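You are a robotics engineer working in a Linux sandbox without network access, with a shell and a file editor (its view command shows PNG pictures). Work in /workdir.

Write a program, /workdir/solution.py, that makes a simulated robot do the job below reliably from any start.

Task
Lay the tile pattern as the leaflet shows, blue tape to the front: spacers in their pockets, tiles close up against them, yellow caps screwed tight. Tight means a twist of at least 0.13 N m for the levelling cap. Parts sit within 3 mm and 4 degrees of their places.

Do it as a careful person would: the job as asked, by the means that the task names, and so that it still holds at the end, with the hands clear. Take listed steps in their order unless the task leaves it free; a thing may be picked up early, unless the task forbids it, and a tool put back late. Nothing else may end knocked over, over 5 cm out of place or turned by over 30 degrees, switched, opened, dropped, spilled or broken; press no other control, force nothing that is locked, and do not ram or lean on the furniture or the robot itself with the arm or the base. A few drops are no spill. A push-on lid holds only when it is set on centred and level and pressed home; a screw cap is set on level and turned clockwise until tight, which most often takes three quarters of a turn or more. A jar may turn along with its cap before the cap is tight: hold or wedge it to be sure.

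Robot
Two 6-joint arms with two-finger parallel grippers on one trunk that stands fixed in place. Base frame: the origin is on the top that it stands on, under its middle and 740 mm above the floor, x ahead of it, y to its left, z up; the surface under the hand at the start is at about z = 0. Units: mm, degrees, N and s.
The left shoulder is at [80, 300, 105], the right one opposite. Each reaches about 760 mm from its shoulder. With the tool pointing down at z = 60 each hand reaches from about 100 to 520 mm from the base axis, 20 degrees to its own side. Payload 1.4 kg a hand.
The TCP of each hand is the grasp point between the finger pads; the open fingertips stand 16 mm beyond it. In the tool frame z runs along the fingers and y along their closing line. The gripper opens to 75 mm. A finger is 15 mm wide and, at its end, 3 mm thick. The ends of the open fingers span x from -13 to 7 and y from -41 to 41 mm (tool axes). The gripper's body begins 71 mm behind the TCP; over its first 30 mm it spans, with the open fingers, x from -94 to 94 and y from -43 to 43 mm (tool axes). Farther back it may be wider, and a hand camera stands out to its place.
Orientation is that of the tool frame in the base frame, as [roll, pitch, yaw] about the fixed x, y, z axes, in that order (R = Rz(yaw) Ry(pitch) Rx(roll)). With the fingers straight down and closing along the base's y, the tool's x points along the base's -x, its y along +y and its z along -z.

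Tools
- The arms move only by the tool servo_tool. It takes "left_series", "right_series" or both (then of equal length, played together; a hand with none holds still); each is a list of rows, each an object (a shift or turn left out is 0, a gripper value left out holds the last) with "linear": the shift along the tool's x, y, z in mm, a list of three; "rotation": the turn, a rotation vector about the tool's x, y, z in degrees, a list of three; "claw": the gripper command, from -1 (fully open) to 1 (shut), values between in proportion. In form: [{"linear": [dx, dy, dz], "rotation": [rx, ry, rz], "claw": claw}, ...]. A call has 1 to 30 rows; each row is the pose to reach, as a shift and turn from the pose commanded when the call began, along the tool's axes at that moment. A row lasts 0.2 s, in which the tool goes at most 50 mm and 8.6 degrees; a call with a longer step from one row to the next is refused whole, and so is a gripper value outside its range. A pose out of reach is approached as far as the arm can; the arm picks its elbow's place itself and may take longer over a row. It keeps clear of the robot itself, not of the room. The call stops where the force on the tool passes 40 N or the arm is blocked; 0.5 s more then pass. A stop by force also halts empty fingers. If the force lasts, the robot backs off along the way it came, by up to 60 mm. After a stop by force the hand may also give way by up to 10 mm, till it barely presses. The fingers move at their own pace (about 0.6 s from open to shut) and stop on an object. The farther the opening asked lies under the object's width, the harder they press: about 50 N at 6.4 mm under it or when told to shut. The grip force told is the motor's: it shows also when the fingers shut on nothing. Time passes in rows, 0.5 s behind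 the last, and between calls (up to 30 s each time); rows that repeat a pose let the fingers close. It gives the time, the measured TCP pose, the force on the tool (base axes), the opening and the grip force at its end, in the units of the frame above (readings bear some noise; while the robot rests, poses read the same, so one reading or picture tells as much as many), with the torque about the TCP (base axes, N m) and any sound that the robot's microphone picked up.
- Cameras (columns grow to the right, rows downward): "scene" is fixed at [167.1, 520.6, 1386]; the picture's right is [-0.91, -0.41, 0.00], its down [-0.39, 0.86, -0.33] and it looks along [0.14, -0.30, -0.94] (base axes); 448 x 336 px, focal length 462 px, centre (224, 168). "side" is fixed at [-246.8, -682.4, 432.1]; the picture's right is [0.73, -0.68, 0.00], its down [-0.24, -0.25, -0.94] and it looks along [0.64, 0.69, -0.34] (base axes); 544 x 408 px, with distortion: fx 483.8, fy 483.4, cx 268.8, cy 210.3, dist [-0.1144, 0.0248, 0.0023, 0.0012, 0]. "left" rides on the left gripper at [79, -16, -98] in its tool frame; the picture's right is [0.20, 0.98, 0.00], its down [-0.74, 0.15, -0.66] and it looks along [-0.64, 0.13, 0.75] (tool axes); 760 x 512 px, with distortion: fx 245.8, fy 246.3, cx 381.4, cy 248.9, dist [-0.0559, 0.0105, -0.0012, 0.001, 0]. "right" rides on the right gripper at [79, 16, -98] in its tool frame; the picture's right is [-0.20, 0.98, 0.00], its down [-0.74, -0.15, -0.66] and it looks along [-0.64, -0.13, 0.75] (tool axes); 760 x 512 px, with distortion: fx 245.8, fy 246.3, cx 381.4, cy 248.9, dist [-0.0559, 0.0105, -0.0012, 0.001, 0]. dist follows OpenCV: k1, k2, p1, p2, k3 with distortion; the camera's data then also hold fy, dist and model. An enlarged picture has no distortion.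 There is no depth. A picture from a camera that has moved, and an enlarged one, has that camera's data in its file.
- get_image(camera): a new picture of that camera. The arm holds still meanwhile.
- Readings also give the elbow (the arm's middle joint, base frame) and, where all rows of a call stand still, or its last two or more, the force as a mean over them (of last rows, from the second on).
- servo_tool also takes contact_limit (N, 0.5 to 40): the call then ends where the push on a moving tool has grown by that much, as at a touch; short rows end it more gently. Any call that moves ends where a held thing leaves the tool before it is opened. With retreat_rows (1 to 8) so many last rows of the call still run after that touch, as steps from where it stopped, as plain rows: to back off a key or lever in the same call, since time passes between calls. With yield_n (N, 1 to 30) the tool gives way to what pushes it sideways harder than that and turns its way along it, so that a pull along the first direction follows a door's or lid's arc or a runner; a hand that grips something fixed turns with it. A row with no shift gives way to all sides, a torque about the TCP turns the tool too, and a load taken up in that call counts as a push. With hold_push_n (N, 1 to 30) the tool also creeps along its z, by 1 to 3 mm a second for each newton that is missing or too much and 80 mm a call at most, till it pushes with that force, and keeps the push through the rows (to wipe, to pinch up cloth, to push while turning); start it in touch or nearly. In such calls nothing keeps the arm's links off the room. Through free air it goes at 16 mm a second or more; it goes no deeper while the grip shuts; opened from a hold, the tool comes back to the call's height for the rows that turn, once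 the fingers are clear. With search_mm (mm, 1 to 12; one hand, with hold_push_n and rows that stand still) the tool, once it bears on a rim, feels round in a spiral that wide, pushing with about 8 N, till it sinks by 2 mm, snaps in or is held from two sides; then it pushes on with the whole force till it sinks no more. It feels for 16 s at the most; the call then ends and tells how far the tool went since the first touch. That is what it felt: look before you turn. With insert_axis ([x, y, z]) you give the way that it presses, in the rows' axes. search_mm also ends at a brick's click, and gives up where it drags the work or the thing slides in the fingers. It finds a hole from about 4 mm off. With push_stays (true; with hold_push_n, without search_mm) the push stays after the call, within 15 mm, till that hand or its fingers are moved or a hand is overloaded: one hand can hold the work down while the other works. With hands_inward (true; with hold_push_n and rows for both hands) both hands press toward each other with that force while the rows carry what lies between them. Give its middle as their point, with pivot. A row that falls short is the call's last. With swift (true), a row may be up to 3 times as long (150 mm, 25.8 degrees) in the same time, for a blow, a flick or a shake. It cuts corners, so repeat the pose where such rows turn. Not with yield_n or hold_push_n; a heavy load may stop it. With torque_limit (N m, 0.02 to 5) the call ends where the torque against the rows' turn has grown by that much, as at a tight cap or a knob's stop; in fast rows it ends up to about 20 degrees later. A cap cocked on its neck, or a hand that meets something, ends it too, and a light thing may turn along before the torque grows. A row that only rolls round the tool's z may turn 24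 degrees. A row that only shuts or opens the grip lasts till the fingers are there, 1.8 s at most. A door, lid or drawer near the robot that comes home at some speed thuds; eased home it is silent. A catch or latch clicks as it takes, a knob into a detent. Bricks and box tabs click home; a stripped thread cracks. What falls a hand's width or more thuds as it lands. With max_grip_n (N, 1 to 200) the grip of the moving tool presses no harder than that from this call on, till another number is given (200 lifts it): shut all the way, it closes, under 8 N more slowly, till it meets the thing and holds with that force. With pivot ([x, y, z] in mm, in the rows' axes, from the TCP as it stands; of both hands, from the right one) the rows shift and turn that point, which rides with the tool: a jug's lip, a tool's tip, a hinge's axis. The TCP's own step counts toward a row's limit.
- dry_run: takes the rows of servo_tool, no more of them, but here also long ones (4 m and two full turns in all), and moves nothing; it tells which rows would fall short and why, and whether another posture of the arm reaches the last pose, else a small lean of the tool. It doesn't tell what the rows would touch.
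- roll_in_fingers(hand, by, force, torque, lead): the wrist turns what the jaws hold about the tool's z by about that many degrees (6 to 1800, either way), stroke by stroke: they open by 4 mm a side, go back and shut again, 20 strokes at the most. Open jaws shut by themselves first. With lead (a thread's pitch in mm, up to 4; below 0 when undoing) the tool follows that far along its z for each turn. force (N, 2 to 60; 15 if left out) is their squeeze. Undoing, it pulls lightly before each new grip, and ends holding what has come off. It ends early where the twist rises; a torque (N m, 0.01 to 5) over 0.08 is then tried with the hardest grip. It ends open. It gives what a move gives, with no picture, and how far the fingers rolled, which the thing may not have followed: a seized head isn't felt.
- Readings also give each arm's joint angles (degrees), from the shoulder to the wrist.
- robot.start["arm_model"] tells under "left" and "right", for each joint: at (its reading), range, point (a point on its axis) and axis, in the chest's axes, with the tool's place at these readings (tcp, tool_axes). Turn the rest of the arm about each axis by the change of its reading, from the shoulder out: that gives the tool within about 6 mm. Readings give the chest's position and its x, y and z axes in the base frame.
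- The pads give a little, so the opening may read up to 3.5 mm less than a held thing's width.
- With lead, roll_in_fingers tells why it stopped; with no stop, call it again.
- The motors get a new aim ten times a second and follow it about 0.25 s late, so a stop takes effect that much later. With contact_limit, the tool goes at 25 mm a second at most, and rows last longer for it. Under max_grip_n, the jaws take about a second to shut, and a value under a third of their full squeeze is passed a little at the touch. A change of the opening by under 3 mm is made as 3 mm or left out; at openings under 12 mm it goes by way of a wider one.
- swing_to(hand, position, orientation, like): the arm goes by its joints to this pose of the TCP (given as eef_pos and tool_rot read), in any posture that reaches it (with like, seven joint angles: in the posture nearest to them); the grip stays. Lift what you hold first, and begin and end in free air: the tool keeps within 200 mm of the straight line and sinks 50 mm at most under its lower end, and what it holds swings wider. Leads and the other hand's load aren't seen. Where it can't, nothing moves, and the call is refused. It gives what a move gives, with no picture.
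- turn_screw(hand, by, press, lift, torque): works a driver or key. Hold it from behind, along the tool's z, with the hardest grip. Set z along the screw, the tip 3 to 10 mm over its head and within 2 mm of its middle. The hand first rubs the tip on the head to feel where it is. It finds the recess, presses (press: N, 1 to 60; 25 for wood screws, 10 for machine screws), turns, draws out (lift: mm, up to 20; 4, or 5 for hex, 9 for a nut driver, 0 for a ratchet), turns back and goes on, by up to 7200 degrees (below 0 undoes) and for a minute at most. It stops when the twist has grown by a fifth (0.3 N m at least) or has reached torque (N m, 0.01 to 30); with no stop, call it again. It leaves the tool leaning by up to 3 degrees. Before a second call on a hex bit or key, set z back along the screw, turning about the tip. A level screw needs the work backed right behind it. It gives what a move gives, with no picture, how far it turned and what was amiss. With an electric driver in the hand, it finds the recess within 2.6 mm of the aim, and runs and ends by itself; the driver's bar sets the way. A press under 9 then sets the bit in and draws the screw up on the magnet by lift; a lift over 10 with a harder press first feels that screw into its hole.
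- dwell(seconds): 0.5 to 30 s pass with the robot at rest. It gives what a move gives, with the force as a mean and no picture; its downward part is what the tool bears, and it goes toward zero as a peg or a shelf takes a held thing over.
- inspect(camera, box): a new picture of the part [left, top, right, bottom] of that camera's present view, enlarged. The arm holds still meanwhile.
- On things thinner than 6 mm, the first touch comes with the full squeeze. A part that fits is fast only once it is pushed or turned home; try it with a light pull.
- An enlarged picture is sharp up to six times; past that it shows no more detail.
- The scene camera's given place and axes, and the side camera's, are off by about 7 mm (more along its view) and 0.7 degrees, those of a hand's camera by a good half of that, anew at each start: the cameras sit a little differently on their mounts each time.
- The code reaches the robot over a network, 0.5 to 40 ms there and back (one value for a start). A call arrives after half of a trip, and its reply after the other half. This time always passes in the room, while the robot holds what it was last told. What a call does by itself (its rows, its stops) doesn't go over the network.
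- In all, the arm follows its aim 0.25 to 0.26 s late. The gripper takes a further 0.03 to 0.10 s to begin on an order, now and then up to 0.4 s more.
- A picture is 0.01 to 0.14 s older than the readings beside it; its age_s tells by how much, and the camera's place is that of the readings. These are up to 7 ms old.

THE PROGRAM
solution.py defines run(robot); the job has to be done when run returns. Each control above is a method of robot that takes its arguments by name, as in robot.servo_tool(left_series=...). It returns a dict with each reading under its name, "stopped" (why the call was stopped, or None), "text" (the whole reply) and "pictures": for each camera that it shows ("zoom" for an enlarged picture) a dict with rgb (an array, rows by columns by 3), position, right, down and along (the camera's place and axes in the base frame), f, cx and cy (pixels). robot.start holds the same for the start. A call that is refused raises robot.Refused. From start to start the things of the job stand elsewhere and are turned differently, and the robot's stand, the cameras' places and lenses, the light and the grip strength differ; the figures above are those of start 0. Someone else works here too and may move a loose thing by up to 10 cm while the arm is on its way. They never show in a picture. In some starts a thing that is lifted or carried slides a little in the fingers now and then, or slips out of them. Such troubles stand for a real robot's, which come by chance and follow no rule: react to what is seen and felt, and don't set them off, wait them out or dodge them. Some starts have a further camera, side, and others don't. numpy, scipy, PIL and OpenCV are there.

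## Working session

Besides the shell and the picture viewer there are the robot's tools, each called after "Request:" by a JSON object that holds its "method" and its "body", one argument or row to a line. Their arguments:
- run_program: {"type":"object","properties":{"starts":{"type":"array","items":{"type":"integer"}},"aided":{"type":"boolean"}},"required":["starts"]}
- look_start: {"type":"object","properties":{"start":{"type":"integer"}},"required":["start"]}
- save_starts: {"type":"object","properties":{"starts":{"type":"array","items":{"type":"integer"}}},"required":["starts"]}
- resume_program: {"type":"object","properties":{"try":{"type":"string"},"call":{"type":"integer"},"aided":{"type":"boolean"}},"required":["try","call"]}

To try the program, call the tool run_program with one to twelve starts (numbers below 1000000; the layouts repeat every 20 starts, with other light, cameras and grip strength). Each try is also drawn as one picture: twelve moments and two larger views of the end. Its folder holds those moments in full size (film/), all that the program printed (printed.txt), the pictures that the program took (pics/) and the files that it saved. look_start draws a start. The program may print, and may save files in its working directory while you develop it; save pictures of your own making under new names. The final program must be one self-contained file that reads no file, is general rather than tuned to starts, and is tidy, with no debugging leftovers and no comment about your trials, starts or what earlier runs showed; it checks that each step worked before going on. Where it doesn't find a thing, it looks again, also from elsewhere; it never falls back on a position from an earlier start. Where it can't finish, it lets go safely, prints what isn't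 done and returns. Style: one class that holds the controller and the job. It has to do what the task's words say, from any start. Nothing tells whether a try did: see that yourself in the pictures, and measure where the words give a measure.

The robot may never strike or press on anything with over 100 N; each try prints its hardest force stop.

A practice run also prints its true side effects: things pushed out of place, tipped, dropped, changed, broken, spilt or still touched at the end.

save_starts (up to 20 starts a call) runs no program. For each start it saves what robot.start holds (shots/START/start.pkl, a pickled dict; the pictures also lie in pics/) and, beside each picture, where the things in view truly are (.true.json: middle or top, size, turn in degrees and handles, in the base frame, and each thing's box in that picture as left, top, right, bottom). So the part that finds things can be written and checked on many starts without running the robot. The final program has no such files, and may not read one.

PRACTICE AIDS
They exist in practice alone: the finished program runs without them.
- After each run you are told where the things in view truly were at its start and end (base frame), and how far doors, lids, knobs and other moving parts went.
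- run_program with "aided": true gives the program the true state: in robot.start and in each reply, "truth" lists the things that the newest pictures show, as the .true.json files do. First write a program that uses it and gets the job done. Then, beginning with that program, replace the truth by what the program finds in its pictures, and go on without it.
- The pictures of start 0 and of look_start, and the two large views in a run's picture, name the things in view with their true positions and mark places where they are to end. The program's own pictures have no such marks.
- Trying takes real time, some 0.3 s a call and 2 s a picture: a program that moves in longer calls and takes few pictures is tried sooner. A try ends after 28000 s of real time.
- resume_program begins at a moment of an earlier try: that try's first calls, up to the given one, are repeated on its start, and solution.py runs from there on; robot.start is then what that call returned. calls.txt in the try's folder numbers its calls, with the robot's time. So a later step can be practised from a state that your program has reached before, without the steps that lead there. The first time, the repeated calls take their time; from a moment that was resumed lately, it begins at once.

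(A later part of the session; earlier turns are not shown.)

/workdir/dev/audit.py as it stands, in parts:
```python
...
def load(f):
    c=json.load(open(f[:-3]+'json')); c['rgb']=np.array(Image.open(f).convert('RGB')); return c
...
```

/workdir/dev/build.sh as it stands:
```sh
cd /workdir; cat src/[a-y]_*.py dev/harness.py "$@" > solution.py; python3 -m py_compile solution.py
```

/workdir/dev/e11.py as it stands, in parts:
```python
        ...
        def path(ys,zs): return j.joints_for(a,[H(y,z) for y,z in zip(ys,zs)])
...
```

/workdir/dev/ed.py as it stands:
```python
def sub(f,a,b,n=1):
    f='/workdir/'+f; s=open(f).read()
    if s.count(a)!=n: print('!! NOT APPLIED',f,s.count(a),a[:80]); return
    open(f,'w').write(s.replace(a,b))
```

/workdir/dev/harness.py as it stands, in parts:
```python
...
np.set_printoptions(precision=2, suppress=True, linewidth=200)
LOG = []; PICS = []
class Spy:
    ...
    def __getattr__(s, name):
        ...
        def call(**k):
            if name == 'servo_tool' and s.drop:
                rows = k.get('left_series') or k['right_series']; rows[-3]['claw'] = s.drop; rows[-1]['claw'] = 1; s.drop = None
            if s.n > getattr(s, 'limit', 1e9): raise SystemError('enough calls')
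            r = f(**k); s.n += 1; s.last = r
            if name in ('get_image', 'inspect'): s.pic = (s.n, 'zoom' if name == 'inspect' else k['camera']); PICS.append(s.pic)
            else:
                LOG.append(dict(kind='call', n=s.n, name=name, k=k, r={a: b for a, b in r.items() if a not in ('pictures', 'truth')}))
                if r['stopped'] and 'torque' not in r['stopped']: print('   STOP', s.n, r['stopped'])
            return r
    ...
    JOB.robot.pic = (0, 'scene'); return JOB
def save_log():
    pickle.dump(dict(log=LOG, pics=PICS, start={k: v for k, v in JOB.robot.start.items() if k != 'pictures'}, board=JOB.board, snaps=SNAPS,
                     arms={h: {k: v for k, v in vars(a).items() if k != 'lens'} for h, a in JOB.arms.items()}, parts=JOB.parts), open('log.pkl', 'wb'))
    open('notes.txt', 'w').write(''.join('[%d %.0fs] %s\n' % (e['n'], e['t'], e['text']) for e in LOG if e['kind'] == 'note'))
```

View /workdir/tmp/a.png

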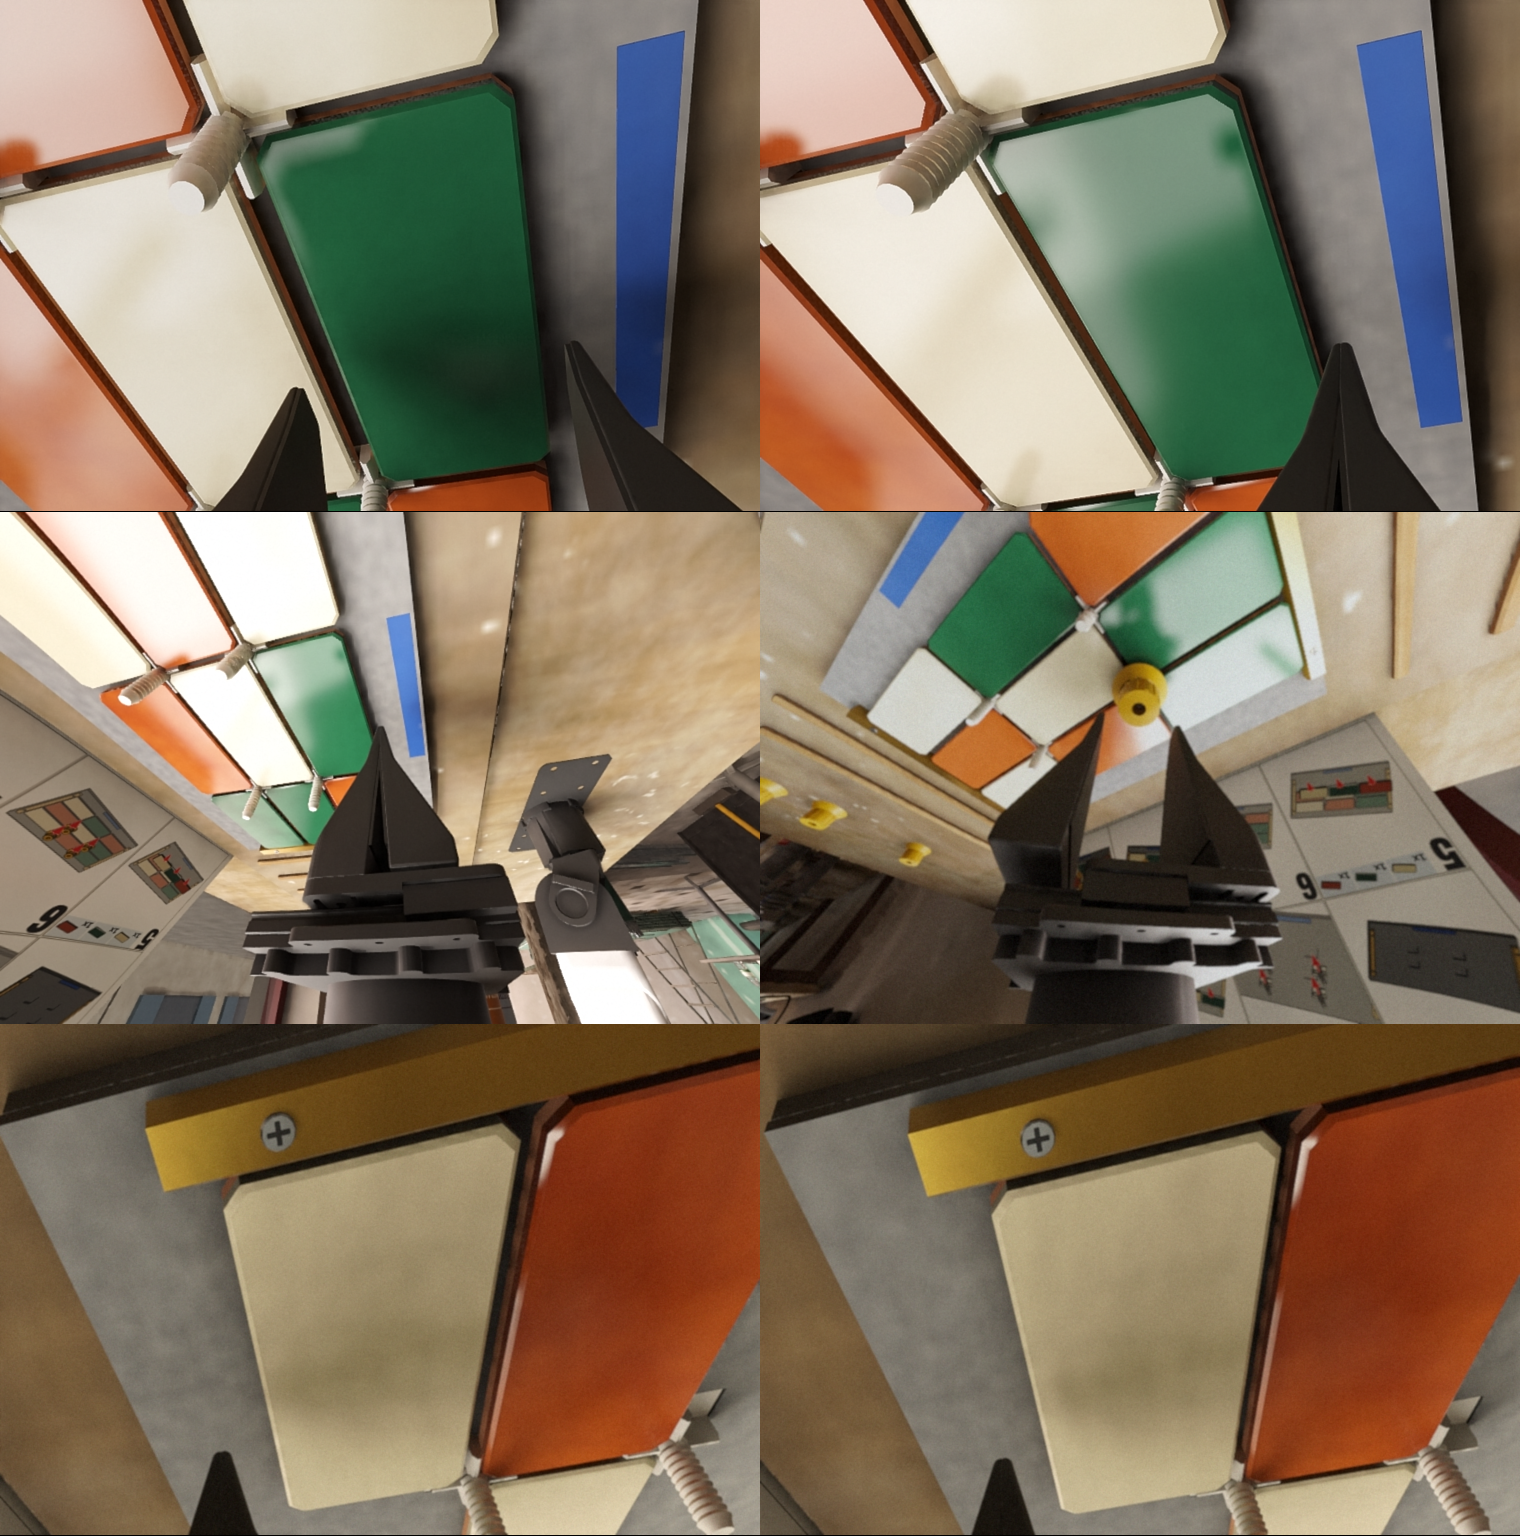

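```bash
cd /workdir && head -c 900 shots/2/pics/000_scene.true.json; echo; python3 - <<'E'
import pickle
L=pickle.load(open('runs/029_start17/log.pkl','rb')) if False else None
E
cat dev/lib.py | head -40
```

```text
{"time_s": 0.0, "things": [{"name": "backer board", "centre": [370.0, 40.0, 23.0], "size": [336.0, 230.0, 22.0], "yaw": -90.0, "tilt": 0, "foot_top_z": [12.0, 34.0], "box": [171, 123, 290, 213]}, {"name": "glazed tile", "centre": [370.0, 425.0, 23.0], "size": [100.0, 50.0, 9.0], "yaw": -90.0, "tilt": 0, "foot_top_z": [18.0, 27.0], "box": [92, 182, 120, 203]}, {"name": "glazed tile", "centre": [265.0, 295.0, 23.0], "size": [100.0, 50.0, 9.0], "yaw": -90.0, "tilt": 0, "foot_top_z": [18.0, 27.0], "box": [159, 204, 174, 223]}, {"name": "glazed tile", "centre": [370.0, -215.0, 23.0], "size": [100.0, 50.0, 9.0], "yaw": -90.0, "tilt": 0, "foot_top_z": [18.0, 27.0], "box": [290, 139, 324, 160]}, {"name": "glazed tile", "centre": [475.0, 295.0, 23.0], "size": [100.0, 50.0, 9.0], "yaw": -90.0, "tilt": 0, "foot_top_z": [18.0, 27.0], "box": [142, 144, 154, 161]}, {"name": "glazed tile", "centre": [4
import sys,time,os,pickle,json,glob; sys.path.insert(0,'/workdir/dev')
exec(''.join(open(f'/workdir/src/{n}.py').read() for n in('a_head','b_shapes','c_vision','d_kin')))
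from vlib import loadpic,mont
np.set_printoptions(precision=2,suppress=True,linewidth=200)
def overlay(view,items,s=1,crop=None):
    im=cv2.resize(np.clip(view.image[:,:,::-1],0,255).astype(np.uint8),None,fx=s,fy=s,interpolation=cv2.INTER_CUBIC)
    for (pieces,pose,*bl),col in zip(items,itertools.cycle([(255,0,255),(255,128,0),(0,0,255)])):
        m=outline(view,pieces,pose,4/s,bl[0] if bl else ())
        for u in project(view,apply(inv(view.pose)@pose,m.points))*s: im[int(u[1]),int(u[0])]=col
    return im
def shape_opt(groups,make,g0,gs,spread,reaches,verbose=True):
    """groups: list of Record(views=[(view,arg)], pose, blockers). make(g,arg)->shape"""
    g=np.array(g0,float); gs=np.array(gs,float); free=np.nonzero(gs>0)[0]
    for G in groups: G.off=np.zeros(6)
    for reach in reaches:
        obs=[]
        for gi,G in enumerate(groups):
            pose=G.pose@twist(G.off)
            for v,arg in G.views:
                S=make(g,arg); m=outline(v,[(S,np.eye(4))],pose,4,getattr(G,'blockers',()))
                if len(m.points)<6: continue
                tc=inv(v.pose); eye=inv(tc@pose)[:3,3]
                def E(S): return np.r_[S.edges,flank_edges(S,eye)]
                e=E(S)[m.index]; t=norm(m.points-e[:,:3],axis=1)/norm(e[:,3:6]-e[:,:3],axis=1)
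                loc=apply(tc@pose,m.points); px=project(v,loc); w=project(v,apply(tc@pose,m.points+.1*m.ways))-px; w/=norm(w,axis=1)[:,None]+1e-12; n=np.c_[w[:,1],-w[:,0]]
                win=np.maximum(reach*v.focal[0]/loc[:,2],2.); pl,stg=crossings(v,px,w,win,m.signs)
                vo=stg*np.exp(-.5*(pl/(win[:,None]*.6))**2); b=vo.argmax(1); r=np.arange(len(b)); d=pl[r,b]; wt=vo[r,b]
                Jp=np.stack([((project(v,apply(tc@G.pose@twist(G.off+.01*k),m.points))-px)*n).sum(1)/.01 for k in np.eye(6)],1)
                Jg=[]
                for k in free:
                    g2=g.copy(); g2[k]+=.01; e2=E(make(g2,arg))[m.index]; P=e2[:,:3]+t[:,None]*(e2[:,3:6]-e2[:,:3]); Jg.append(((project(v,apply(tc@pose,P))-px)*n).sum(1)/.01)
                obs.append((gi,np.array(Jg).T,Jp,d,wt,m.index,d*loc[:,2]/v.focal[0]))
        N=len(free)+6*len(groups); H=np.zeros((N,N)); bb=np.zeros(N)
        for gi,Jg,Jp,d,wt,_,_ in obs:
            idx=np.r_[np.arange(len(free)),len(free)+6*gi+np.arange(6)]; J=np.c_[Jg,Jp]; H[np.ix_(idx,idx)]+=J.T@(J*wt[:,None]); bb[idx]+=J.T@(wt*d)
        pr=1/np.r_[gs[free],np.tile(spread,len(groups))]**2; x0=np.r_[(g-g0)[free],np.concatenate([G.off for G in groups])]
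        dx=np.linalg.solve(H+np.diag(pr),bb-pr*x0); g[free]+=dx[:len(free)]
        for gi,G in enumerate(groups): G.off+=dx[len(free)+6*gi:][:6]
    if verbose: print('g',g,'q %.2f'%np.mean(np.concatenate([o[4] for o in obs])),'rms px %.2f'%np.sqrt(np.average(np.concatenate([o[3] for o in obs])**2,weights=np.concatenate([o[4] for o in obs]))),'\n sd',np.sqrt(np.diag(inv(H+np.diag(pr))))[:len(free)])
    return g,obs
```

```bash
cd /workdir && python3 - <<'E'
import sys; sys.path.insert(0,'dev')
import ed
ed.sub('dev/harness.py','''            r = f(**k); s.n += 1; s.last = r
''','''            r = f(**k); s.n += 1; s.last = r
            if r.get('truth'): TRUTH.append((s.n, [f.name for f in traceback.extract_stack()[-9:-1]], r['truth']))
''')
ed.sub('dev/harness.py','LOG = []; PICS = []','LOG = []; PICS = []; TRUTH = []')
ed.sub('dev/harness.py','''def save_log():
''','''def save_log():
    if TRUTH: pickle.dump(TRUTH, open('truth.pkl', 'wb'))
''')
E
sh dev/build.sh dev/e7.py && tail -5 solution.py
```

```text
def run(robot):
    j=start_dev(robot,Dev)
    try: j.work(); j.say('end')
    except Exception: print(traceback.format_exc()[-900:])
    finally: save_log()
```

Request:
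{"method": "run_program", "body": {
  "starts": [402,522,408,515,403,516,512,538],
  "aided": true
}}

```text
start 402: the program ran to its end; ended at 1440 s after 785 calls; force stops 0; side effects: none; picture: runs/032_start402/film.png
truly, at the start (base frame, mm): backer board middle [370.0, 40.0, 23.0], turned -90.0 degrees; glazed tile middle [370.0, 425.0, 23.0], turned -90.0 degrees; glazed tile middle [265.0, 295.0, 23.0], turned -90.0 degrees; glazed tile middle [370.0, -215.0, 23.0], turned -90.0 degrees; glazed tile middle [475.0, 295.0, 23.0], turned -90.0 degrees; glazed tile middle [475.0, -215.0, 23.0], turned -90.0 degrees; glazed tile middle [265.0, 425.0, 23.0], turned -90.0 degrees; glazed tile middle [265.0, -215.0, 23.0], turned -90.0 degrees; glazed tile middle [370.0, 295.0, 23.0], turned -90.0 degrees; glazed tile middle [475.0, 425.0, 23.0], turned -90.0 degrees; levelling spacer middle [250.0, -310.0, 32.0], turned -90.0 degrees; levelling spacer middle [330.0, -310.0, 32.0], turned -90.0 degrees; levelling spacer middle [393.0, -293.0, 32.0], turned -109.0 degrees; levelling spacer middle [490.0, -310.0, 32.0], turned -90.0 degrees; levelling cap middle [250.0, -372.0, 24.0], turned -90.0 degrees; levelling cap middle [330.0, -372.0, 24.0], turned -90.0 degrees
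truly, at the end (base frame, mm): backer board middle [370.0, 40.0, 23.0], turned -90.0 degrees; glazed tile middle [370.0, -64.0, 29.0], turned 91.0 degrees; glazed tile middle [425.0, 144.0, 29.0], turned 90.0 degrees; glazed tile middle [316.0, -64.0, 29.0], turned 90.0 degrees; glazed tile middle [370.0, 144.0, 29.0], turned 91.0 degrees; glazed tile middle [425.0, -64.0, 29.0], turned 90.0 degrees; glazed tile middle [316.0, 145.0, 29.0], turned 90.0 degrees; glazed tile middle [316.0, 40.0, 29.0], turned 90.0 degrees; glazed tile middle [424.0, 40.0, 29.0], turned 90.0 degrees; glazed tile middle [370.0, 40.0, 29.0], turned 90.0 degrees; levelling spacer middle [343.0, -12.0, 41.0], turned 178.0 degrees; levelling spacer middle [397.0, -12.0, 41.0], turned -1.0 degrees; levelling spacer middle [397.0, 92.0, 41.0], turned 179.0 degrees; levelling spacer middle [343.0, 92.0, 41.0], turned -2.0 degrees; levelling cap middle [397.0, -12.0, 46.0], turned 31.0 degrees; levelling cap middle [343.0, -12.0, 46.0], turned -56.0 degrees
All parts are home and the caps are tight.
[785 1440s] end

start 522: the program ran to its end; ended at 1908 s after 938 calls; force stops 0; side effects: none; picture: runs/032_start522/film.png
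truly, at the start (base frame, mm): backer board middle [370.0, 40.0, 23.0], turned -90.0 degrees; glazed tile middle [370.0, 425.0, 23.0], turned -90.0 degrees; glazed tile middle [265.0, 295.0, 23.0], turned -90.0 degrees; glazed tile middle [370.0, -215.0, 23.0], turned -90.0 degrees; glazed tile middle [475.0, 295.0, 23.0], turned -90.0 degrees; glazed tile middle [475.0, -215.0, 23.0], turned -90.0 degrees; glazed tile middle [265.0, 425.0, 23.0], turned -90.0 degrees; glazed tile middle [265.0, -215.0, 23.0], turned -90.0 degrees; glazed tile middle [370.0, 295.0, 23.0], turned -90.0 degrees; glazed tile middle [475.0, 425.0, 23.0], turned -90.0 degrees; levelling spacer middle [250.0, -310.0, 32.0], turned -90.0 degrees; levelling spacer middle [330.0, -310.0, 32.0], turned -90.0 degrees; levelling spacer middle [393.0, -293.0, 32.0], turned -109.0 degrees; levelling spacer middle [490.0, -310.0, 32.0], turned -90.0 degrees; levelling cap middle [250.0, -372.0, 24.0], turned -90.0 degrees; levelling cap middle [330.0, -372.0, 24.0], turned -90.0 degrees
truly, at the end (base frame, mm): backer board middle [370.0, 40.0, 23.0], turned -90.0 degrees; glazed tile middle [370.0, -64.0, 29.0], turned 91.0 degrees; glazed tile middle [425.0, 144.0, 29.0], turned 90.0 degrees; glazed tile middle [316.0, -64.0, 29.0], turned 90.0 degrees; glazed tile middle [371.0, 145.0, 29.0], turned 90.0 degrees; glazed tile middle [425.0, -64.0, 29.0], turned 90.0 degrees; glazed tile middle [317.0, 145.0, 29.0], turned 90.0 degrees; glazed tile middle [315.0, 41.0, 29.0], turned 89.0 degrees; glazed tile middle [425.0, 40.0, 29.0], turned 90.0 degrees; glazed tile middle [371.0, 40.0, 29.0], turned 90.0 degrees; levelling spacer middle [343.0, -12.0, 41.0], turned 178.0 degrees;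 levelling spacer middle [397.0, -12.0, 41.0], turned -2.0 degrees; levelling spacer middle [398.0, 92.0, 41.0], turned -90.0 degrees; levelling spacer middle [344.0, 92.0, 41.0], turned -2.0 degrees; levelling cap middle [397.0, -12.0, 46.0], turned 24.0 degrees; levelling cap middle [343.0, -12.0, 46.0], turned -175.0 degrees
   STOP 186 stopped in row 15 (left hand): the held thing left the tool; the commanded pose is now the measured one
[186 355s] SETBACK stopped in row 15 (left hand): the held thing left the tool; the commanded pose is now the
[189 357s] strays after 1 zooms | cream 445.0 315.2 23.7 yaw 48 tilt 6
[288 538s] SETBACK the tile does not go down
   STOP 299 stopped in row 6 (right hand): the held thing left the tool; the commanded pose is now the measured one
[299 568s] SETBACK stopped in row 6 (right hand): the held thing left the tool; the commanded pose is now the
[302 573s] strays after 1 zooms | cream 490.6 -213.5 18.7 yaw 91 tilt 0
   STOP 436 stopped in row 4 (right hand): the held thing left the tool; the commanded pose is now the measured one
[436 820s] SETBACK stopped in row 4 (right hand): the held thing left the tool; the commanded pose is now the
[439 826s] strays after 1 zooms | green 284.4 -213.6 18.5 yaw 90 tilt 0
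   STOP 444 stopped in row 5 (right hand): the held thing left the tool; the commanded pose is now the measured one
[444 842s] SETBACK stopped in row 5 (right hand): the held thing left the tool; the commanded pose is now the
[450 846s] strays after 4 zooms | green 286.2 -213.1 18.4 yaw 91 tilt 0
[480 960s] strays after 4 zooms | cream 319.8 -83.4 17.6 yaw 17 tilt 48
[663 1409s] SETBACK the cap is not where it was
[667 1415s] strays after 1 zooms | cap 393.3 -285.9 13.4 yaw 0 tilt 0
All parts are home and the caps are tight.
[938 1908s] end

start 408: the program ran to its end; ended at 1298 s after 673 calls; force stops 0; side effects: none; picture: runs/032_start408/film.png
truly, at the start (base frame, mm): backer board middle [320.0, 90.0, 23.0], turned -90.0 degrees; glazed tile middle [320.0, 475.0, 23.0], turned -90.0 degrees; glazed tile middle [215.0, 345.0, 23.0], turned -90.0 degrees; glazed tile middle [320.0, -165.0, 23.0], turned -90.0 degrees; glazed tile middle [425.0, 345.0, 23.0], turned -90.0 degrees; glazed tile middle [425.0, -165.0, 23.0], turned -90.0 degrees; glazed tile middle [215.0, 475.0, 23.0], turned -90.0 degrees; glazed tile middle [215.0, -165.0, 23.0], turned -90.0 degrees; glazed tile middle [320.0, 345.0, 23.0], turned -90.0 degrees; glazed tile middle [425.0, 475.0, 23.0], turned -90.0 degrees; levelling spacer middle [200.0, -260.0, 32.0], turned -90.0 degrees; levelling spacer middle [280.0, -260.0, 32.0], turned -90.0 degrees; levelling spacer middle [360.0, -260.0, 32.0], turned -90.0 degrees; levelling spacer middle [440.0, -260.0, 32.0], turned -90.0 degrees; levelling cap middle [200.0, -322.0, 24.0], turned -90.0 degrees; levelling cap middle [261.0, -313.0, 24.0], turned 31.0 degrees
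truly, at the end (base frame, mm): backer board middle [320.0, 90.0, 23.0], turned -90.0 degrees; glazed tile middle [320.0, -15.0, 29.0], turned 90.0 degrees; glazed tile middle [374.0, 193.0, 29.0], turned 90.0 degrees; glazed tile middle [266.0, -14.0, 29.0], turned 90.0 degrees; glazed tile middle [320.0, 194.0, 29.0], turned 90.0 degrees; glazed tile middle [374.0, -15.0, 29.0], turned 90.0 degrees; glazed tile middle [374.0, 90.0, 29.0], turned 90.0 degrees; glazed tile middle [266.0, 90.0, 29.0], turned -90.0 degrees; glazed tile middle [266.0, 194.0, 29.0], turned 90.0 degrees; glazed tile middle [320.0, 89.0, 29.0], turned 90.0 degrees; levelling spacer middle [293.0, 38.0, 41.0], turned -91.0 degrees; levelling spacer middle [347.0, 142.0, 41.0], turned -91.0 degrees; levelling spacer middle [347.0, 38.0, 41.0], turned 179.0 degrees; levelling spacer middle [293.0, 142.0, 41.0], turned -91.0 degrees; levelling cap middle [347.0, 38.0, 46.0], turned 173.0 degrees; levelling cap middle [293.0, 38.0, 46.0], turned -48.0 degrees
[429 828s] SETBACK the cap is not where it was
[433 833s] strays after 1 zooms | cap 319.9 -322.1 17.6 yaw 0 tilt 0
All parts are home and the caps are tight.
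[673 1298s] end

start 515: the program ran to its end; ended at 1373 s after 721 calls; force stops 0; side effects: none; picture: runs/032_start515/film.png
truly, at the start (base frame, mm): backer board middle [370.0, 90.0, 23.0], turned -90.0 degrees; glazed tile middle [370.0, 475.0, 23.0], turned -90.0 degrees; glazed tile middle [265.0, 345.0, 23.0], turned -90.0 degrees; glazed tile middle [370.0, -165.0, 23.0], turned -90.0 degrees; glazed tile middle [475.0, 345.0, 23.0], turned -90.0 degrees; glazed tile middle [475.0, -165.0, 23.0], turned -90.0 degrees; glazed tile middle [265.0, 475.0, 23.0], turned -90.0 degrees; glazed tile middle [265.0, -165.0, 23.0], turned -90.0 degrees; glazed tile middle [370.0, 345.0, 23.0], turned -90.0 degrees; glazed tile middle [475.0, 475.0, 23.0], turned -90.0 degrees; levelling spacer middle [266.0, -251.0, 32.0], turned -44.0 degrees; levelling spacer middle [330.0, -260.0, 32.0], turned -90.0 degrees; levelling spacer middle [410.0, -260.0, 32.0], turned -90.0 degrees; levelling spacer middle [490.0, -260.0, 32.0], turned -90.0 degrees; levelling cap middle [250.0, -322.0, 24.0], turned -90.0 degrees; levelling cap middle [330.0, -322.0, 24.0], turned -90.0 degrees
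truly, at the end (base frame, mm): backer board middle [370.0, 90.0, 23.0], turned -90.0 degrees; glazed tile middle [424.0, 90.0, 29.0], turned 90.0 degrees; glazed tile middle [425.0, 194.0, 29.0], turned 90.0 degrees; glazed tile middle [316.0, -14.0, 29.0], turned 90.0 degrees; glazed tile middle [370.0, 194.0, 29.0], turned 90.0 degrees; glazed tile middle [424.0, -14.0, 29.0], turned -90.0 degrees; glazed tile middle [371.0, -14.0, 29.0], turned 92.0 degrees; glazed tile middle [316.0, 91.0, 29.0], turned -90.0 degrees; glazed tile middle [317.0, 194.0, 29.0], turned 90.0 degrees; glazed tile middle [370.0, 90.0, 29.0], turned 90.0 degrees; levelling spacer middle [343.0, 38.0, 41.0], turned 178.0 degrees; levelling spacer middle [397.0, 38.0, 41.0], turned -1.0 degrees; levelling spacer middle [343.0, 142.0, 41.0], turned -91.0 degrees; levelling cap middle [397.0, 38.0, 46.0], turned 32.0 degrees; levelling cap middle [343.0, 38.0, 46.0], turned -165.0 degrees; levelling cap middle [397.0, 142.0, 46.0], turned -176.0 degrees
All parts are home and the caps are tight.
[721 1373s] end

start 403: the program ran to its end; ended at 1528 s after 799 calls; force stops 0; side effects: none; picture: runs/032_start403/film.png
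truly, at the start (base frame, mm): backer board middle [357.0, 119.0, 23.0], turned -89.0 degrees; glazed tile middle [352.0, 504.0, 23.0], turned -89.0 degrees; glazed tile middle [249.0, 373.0, 23.0], turned -89.0 degrees; glazed tile middle [359.0, -136.0, 23.0], turned -89.0 degrees; glazed tile middle [459.0, 375.0, 23.0], turned -89.0 degrees; glazed tile middle [464.0, -135.0, 23.0], turned -89.0 degrees; glazed tile middle [247.0, 503.0, 23.0], turned -89.0 degrees; glazed tile middle [254.0, -137.0, 23.0], turned -89.0 degrees; glazed tile middle [354.0, 374.0, 23.0], turned -89.0 degrees; glazed tile middle [457.0, 505.0, 23.0], turned -89.0 degrees; levelling spacer middle [240.0, -232.0, 32.0], turned -89.0 degrees; levelling spacer middle [330.0, -243.0, 32.0], turned 172.0 degrees; levelling spacer middle [400.0, -230.0, 32.0], turned -89.0 degrees; levelling spacer middle [493.0, -235.0, 32.0], turned -23.0 degrees; levelling cap middle [229.0, -306.0, 24.0], turned 138.0 degrees; levelling cap middle [321.0, -293.0, 24.0], turned -89.0 degrees
truly, at the end (base frame, mm): backer board middle [357.0, 119.0, 23.0], turned -89.0 degrees; glazed tile middle [302.0, 223.0, 29.0], turned 90.0 degrees; glazed tile middle [410.0, 224.0, 29.0], turned 91.0 degrees; glazed tile middle [303.0, 14.0, 29.0], turned -89.0 degrees; glazed tile middle [355.0, 223.0, 29.0], turned 92.0 degrees; glazed tile middle [411.0, 15.0, 29.0], turned -89.0 degrees; glazed tile middle [357.0, 15.0, 29.0], turned 91.0 degrees; glazed tile middle [302.0, 119.0, 29.0], turned -89.0 degrees; glazed tile middle [411.0, 119.0, 29.0], turned -90.0 degrees; glazed tile middle [356.0, 120.0, 29.0], turned 91.0 degrees; levelling spacer middle [384.0, 67.0, 41.0], turned -1.0 degrees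; levelling spacer middle [383.0, 171.0, 41.0], turned 89.0 degrees; levelling spacer middle [330.0, 67.0, 41.0], turned 0.0 degrees; levelling spacer middle [329.0, 171.0, 41.0], turned -91.0 degrees; levelling cap middle [384.0, 67.0, 46.0], turned -95.0 degrees; levelling cap middle [330.0, 67.0, 46.0], turned 23.0 degrees
[308 596s] SETBACK the hand is held up
[346 666s] SETBACK the tile does not sit in its place
All parts are home and the caps are tight.
[799 1528s] end

start 516: the program ran to its end; ended at 1411 s after 749 calls; force stops 0; side effects: none; picture: runs/032_start516/film.png
truly, at the start (base frame, mm): backer board middle [340.0, 33.0, 23.0], turned 96.0 degrees; glazed tile middle [370.0, 425.0, 23.0], turned -90.0 degrees; glazed tile middle [265.0, 295.0, 23.0], turned -90.0 degrees; glazed tile middle [370.0, -215.0, 23.0], turned -90.0 degrees; glazed tile middle [475.0, 295.0, 23.0], turned -90.0 degrees; glazed tile middle [475.0, -215.0, 23.0], turned -90.0 degrees; glazed tile middle [265.0, 425.0, 23.0], turned -90.0 degrees; glazed tile middle [265.0, -215.0, 23.0], turned -90.0 degrees; glazed tile middle [370.0, 295.0, 23.0], turned -90.0 degrees; glazed tile middle [475.0, 425.0, 23.0], turned -90.0 degrees; levelling spacer middle [250.0, -310.0, 32.0], turned -90.0 degrees; levelling spacer middle [330.0, -310.0, 32.0], turned -90.0 degrees; levelling spacer middle [410.0, -310.0, 32.0], turned -90.0 degrees; levelling spacer middle [510.0, -319.0, 32.0], turned -96.0 degrees; levelling cap middle [250.0, -372.0, 24.0], turned -90.0 degrees; levelling cap middle [330.0, -372.0, 24.0], turned -90.0 degrees
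truly, at the end (base frame, mm): backer board middle [340.0, 33.0, 23.0], turned 96.0 degrees; glazed tile middle [329.0, 137.0, 29.0], turned -84.0 degrees; glazed tile middle [395.0, 39.0, 29.0], turned -83.0 degrees; glazed tile middle [274.0, 131.0, 29.0], turned -83.0 degrees; glazed tile middle [297.0, -77.0, 29.0], turned -83.0 degrees; glazed tile middle [340.0, 32.0, 29.0], turned 97.0 degrees; glazed tile middle [406.0, -65.0, 29.0], turned 96.0 degrees; glazed tile middle [351.0, -71.0, 29.0], turned -84.0 degrees; glazed tile middle [285.0, 27.0, 29.0], turned -84.0 degrees; glazed tile middle [383.0, 142.0, 29.0], turned 96.0 degrees; levelling spacer middle [319.0, -22.0, 41.0], turned 6.0 degrees; levelling spacer middle [373.0, -16.0, 41.0], turned 5.0 degrees; levelling spacer middle [307.0, 82.0, 41.0], turned 5.0 degrees; levelling spacer middle [361.0, 88.0, 41.0], turned -175.0 degrees; levelling cap middle [307.0, 82.0, 46.0], turned 13.0 degrees; levelling cap middle [361.0, 88.0, 46.0], turned 34.0 degrees
[64 134s] SETBACK the spacer is not where it was
[68 138s] strays after 1 zooms | spacer 464.8 -289.1 18.5 yaw 2 tilt 0
   STOP 180 stopped in row 6 (right hand): the held thing left the tool; the commanded pose is now the measured one
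[180 352s] SETBACK stopped in row 6 (right hand): the held thing left the tool; the commanded pose is now the
[183 356s] strays after 1 zooms | cream 476.4 -207.5 23.3 yaw 93 tilt 0
   STOP 286 stopped in row 7 (left hand): the held thing left the tool; the commanded pose is now the measured one
[286 557s] SETBACK stopped in row 7 (left hand): the held thing left the tool; the commanded pose is now the 
[289 562s] strays after 1 zooms | cream 460.5 436.0 24.8 yaw 92 tilt 0
[377 710s] SETBACK the tile is not home
All parts are home and the caps are tight.
[749 1411s] end

start 512: the program ran to its end; ended at 1278 s after 663 calls; force stops 0; side effects: none; picture: runs/032_start512/film.png
truly, at the start (base frame, mm): backer board middle [298.0, 108.0, 23.0], turned -3.0 degrees; glazed tile middle [320.0, 475.0, 23.0], turned -90.0 degrees; glazed tile middle [215.0, 345.0, 23.0], turned -90.0 degrees; glazed tile middle [320.0, -165.0, 23.0], turned -90.0 degrees; glazed tile middle [425.0, 345.0, 23.0], turned -90.0 degrees; glazed tile middle [425.0, -165.0, 23.0], turned -90.0 degrees; glazed tile middle [215.0, 475.0, 23.0], turned -90.0 degrees; glazed tile middle [215.0, -165.0, 23.0], turned -90.0 degrees; glazed tile middle [320.0, 345.0, 23.0], turned -90.0 degrees; glazed tile middle [425.0, 475.0, 23.0], turned -90.0 degrees; levelling spacer middle [198.0, -275.0, 32.0], turned -84.0 degrees; levelling spacer middle [280.0, -260.0, 32.0], turned -90.0 degrees; levelling spacer middle [360.0, -260.0, 32.0], turned -90.0 degrees; levelling spacer middle [440.0, -260.0, 32.0], turned -90.0 degrees; levelling cap middle [200.0, -322.0, 24.0], turned -90.0 degrees; levelling cap middle [280.0, -322.0, 24.0], turned -90.0 degrees
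truly, at the end (base frame, mm): backer board middle [298.0, 108.0, 23.0], turned -3.0 degrees; glazed tile middle [402.0, 102.0, 29.0], turned 177.0 degrees; glazed tile middle [295.0, 53.0, 29.0], turned 177.0 degrees; glazed tile middle [399.0, 47.0, 29.0], turned 176.0 degrees; glazed tile middle [197.0, 167.0, 29.0], turned 178.0 degrees; glazed tile middle [298.0, 107.0, 29.0], turned 177.0 degrees; glazed tile middle [301.0, 162.0, 29.0], turned 177.0 degrees; glazed tile middle [194.0, 114.0, 29.0], turned -3.0 degrees; glazed tile middle [191.0, 59.0, 29.0], turned 177.0 degrees; glazed tile middle [405.0, 155.0, 29.0], turned 176.0 degrees; levelling spacer middle [349.0, 78.0, 41.0], turned 86.0 degrees; levelling spacer middle [351.0, 131.0, 41.0], turned -93.0 degrees; levelling spacer middle [244.0, 84.0, 41.0], turned -4.0 degrees; levelling spacer middle [248.0, 138.0, 41.0], turned -4.0 degrees; levelling cap middle [244.0, 84.0, 46.0], turned 115.0 degrees; levelling cap middle [351.0, 131.0, 46.0], turned 51.0 degrees
   STOP 227 stopped in row 8 (left hand): the held thing left the tool; the commanded pose is now the measured one
[227 438s] SETBACK stopped in row 8 (left hand): the held thing left the tool; the commanded pose is now the 
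[230 441s] strays after 1 zooms | red 208.4 472.9 25.2 yaw 89 tilt 0
All parts are home and the caps are tight.
[663 1278s] end

start 538: the program ran to its end; ended at 1525 s after 788 calls; force stops 0; side effects: none; picture: runs/032_start538/film.png
truly, at the start (base frame, mm): backer board middle [370.0, 40.0, 23.0], turned -90.0 degrees; glazed tile middle [370.0, 425.0, 23.0], turned -90.0 degrees; glazed tile middle [265.0, 295.0, 23.0], turned -90.0 degrees; glazed tile middle [370.0, -215.0, 23.0], turned -90.0 degrees; glazed tile middle [475.0, 295.0, 23.0], turned -90.0 degrees; glazed tile middle [475.0, -215.0, 23.0], turned -90.0 degrees; glazed tile middle [265.0, 425.0, 23.0], turned -90.0 degrees; glazed tile middle [265.0, -215.0, 23.0], turned -90.0 degrees; glazed tile middle [370.0, 295.0, 23.0], turned -90.0 degrees; glazed tile middle [475.0, 425.0, 23.0], turned -90.0 degrees; levelling spacer middle [236.0, -298.0, 32.0], turned 106.0 degrees; levelling spacer middle [330.0, -310.0, 32.0], turned -90.0 degrees; levelling spacer middle [410.0, -310.0, 32.0], turned -90.0 degrees; levelling spacer middle [490.0, -310.0, 32.0], turned -90.0 degrees; levelling cap middle [245.0, -381.0, 24.0], turned 171.0 degrees; levelling cap middle [330.0, -372.0, 24.0], turned -90.0 degrees
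truly, at the end (base frame, mm): backer board middle [370.0, 40.0, 23.0], turned -90.0 degrees; glazed tile middle [425.0, 40.0, 29.0], turned 90.0 degrees; glazed tile middle [370.0, 144.0, 29.0], turned 91.0 degrees; glazed tile middle [315.0, -64.0, 29.0], turned 90.0 degrees; glazed tile middle [425.0, 144.0, 29.0], turned 91.0 degrees; glazed tile middle [424.0, -65.0, 29.0], turned 90.0 degrees; glazed tile middle [316.0, 145.0, 29.0], turned 90.0 degrees; glazed tile middle [316.0, 40.0, 29.0], turned 90.0 degrees; glazed tile middle [370.0, -64.0, 29.0], turned 91.0 degrees; glazed tile middle [370.0, 40.0, 29.0], turned 90.0 degrees; levelling spacer middle [397.0, -12.0, 41.0], turned 89.0 degrees; levelling spacer middle [343.0, -12.0, 41.0], turned 179.0 degrees; levelling spacer middle [343.0, 92.0, 41.0], turned -92.0 degrees; levelling spacer middle [397.0, 92.0, 41.0], turned 179.0 degrees; levelling cap middle [397.0, -12.0, 46.0], turned -105.0 degrees; levelling cap middle [343.0, -12.0, 46.0], turned -49.0 degrees
[85 175s] SETBACK the spacer is not where it was
[89 178s] strays after 1 zooms | spacer 352.2 -279.0 17.7 yaw 18 tilt 0
[150 297s] SETBACK the tile is not where it was
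[208 445s] SETBACK the tile is not seen in the fingers
[216 468s] SETBACK the tile is not where it was
[219 474s] strays after 1 zooms | cream 458.3 452.6 24.3 yaw 95 tilt 0
All parts are home and the caps are tight.
[788 1525s] end
```

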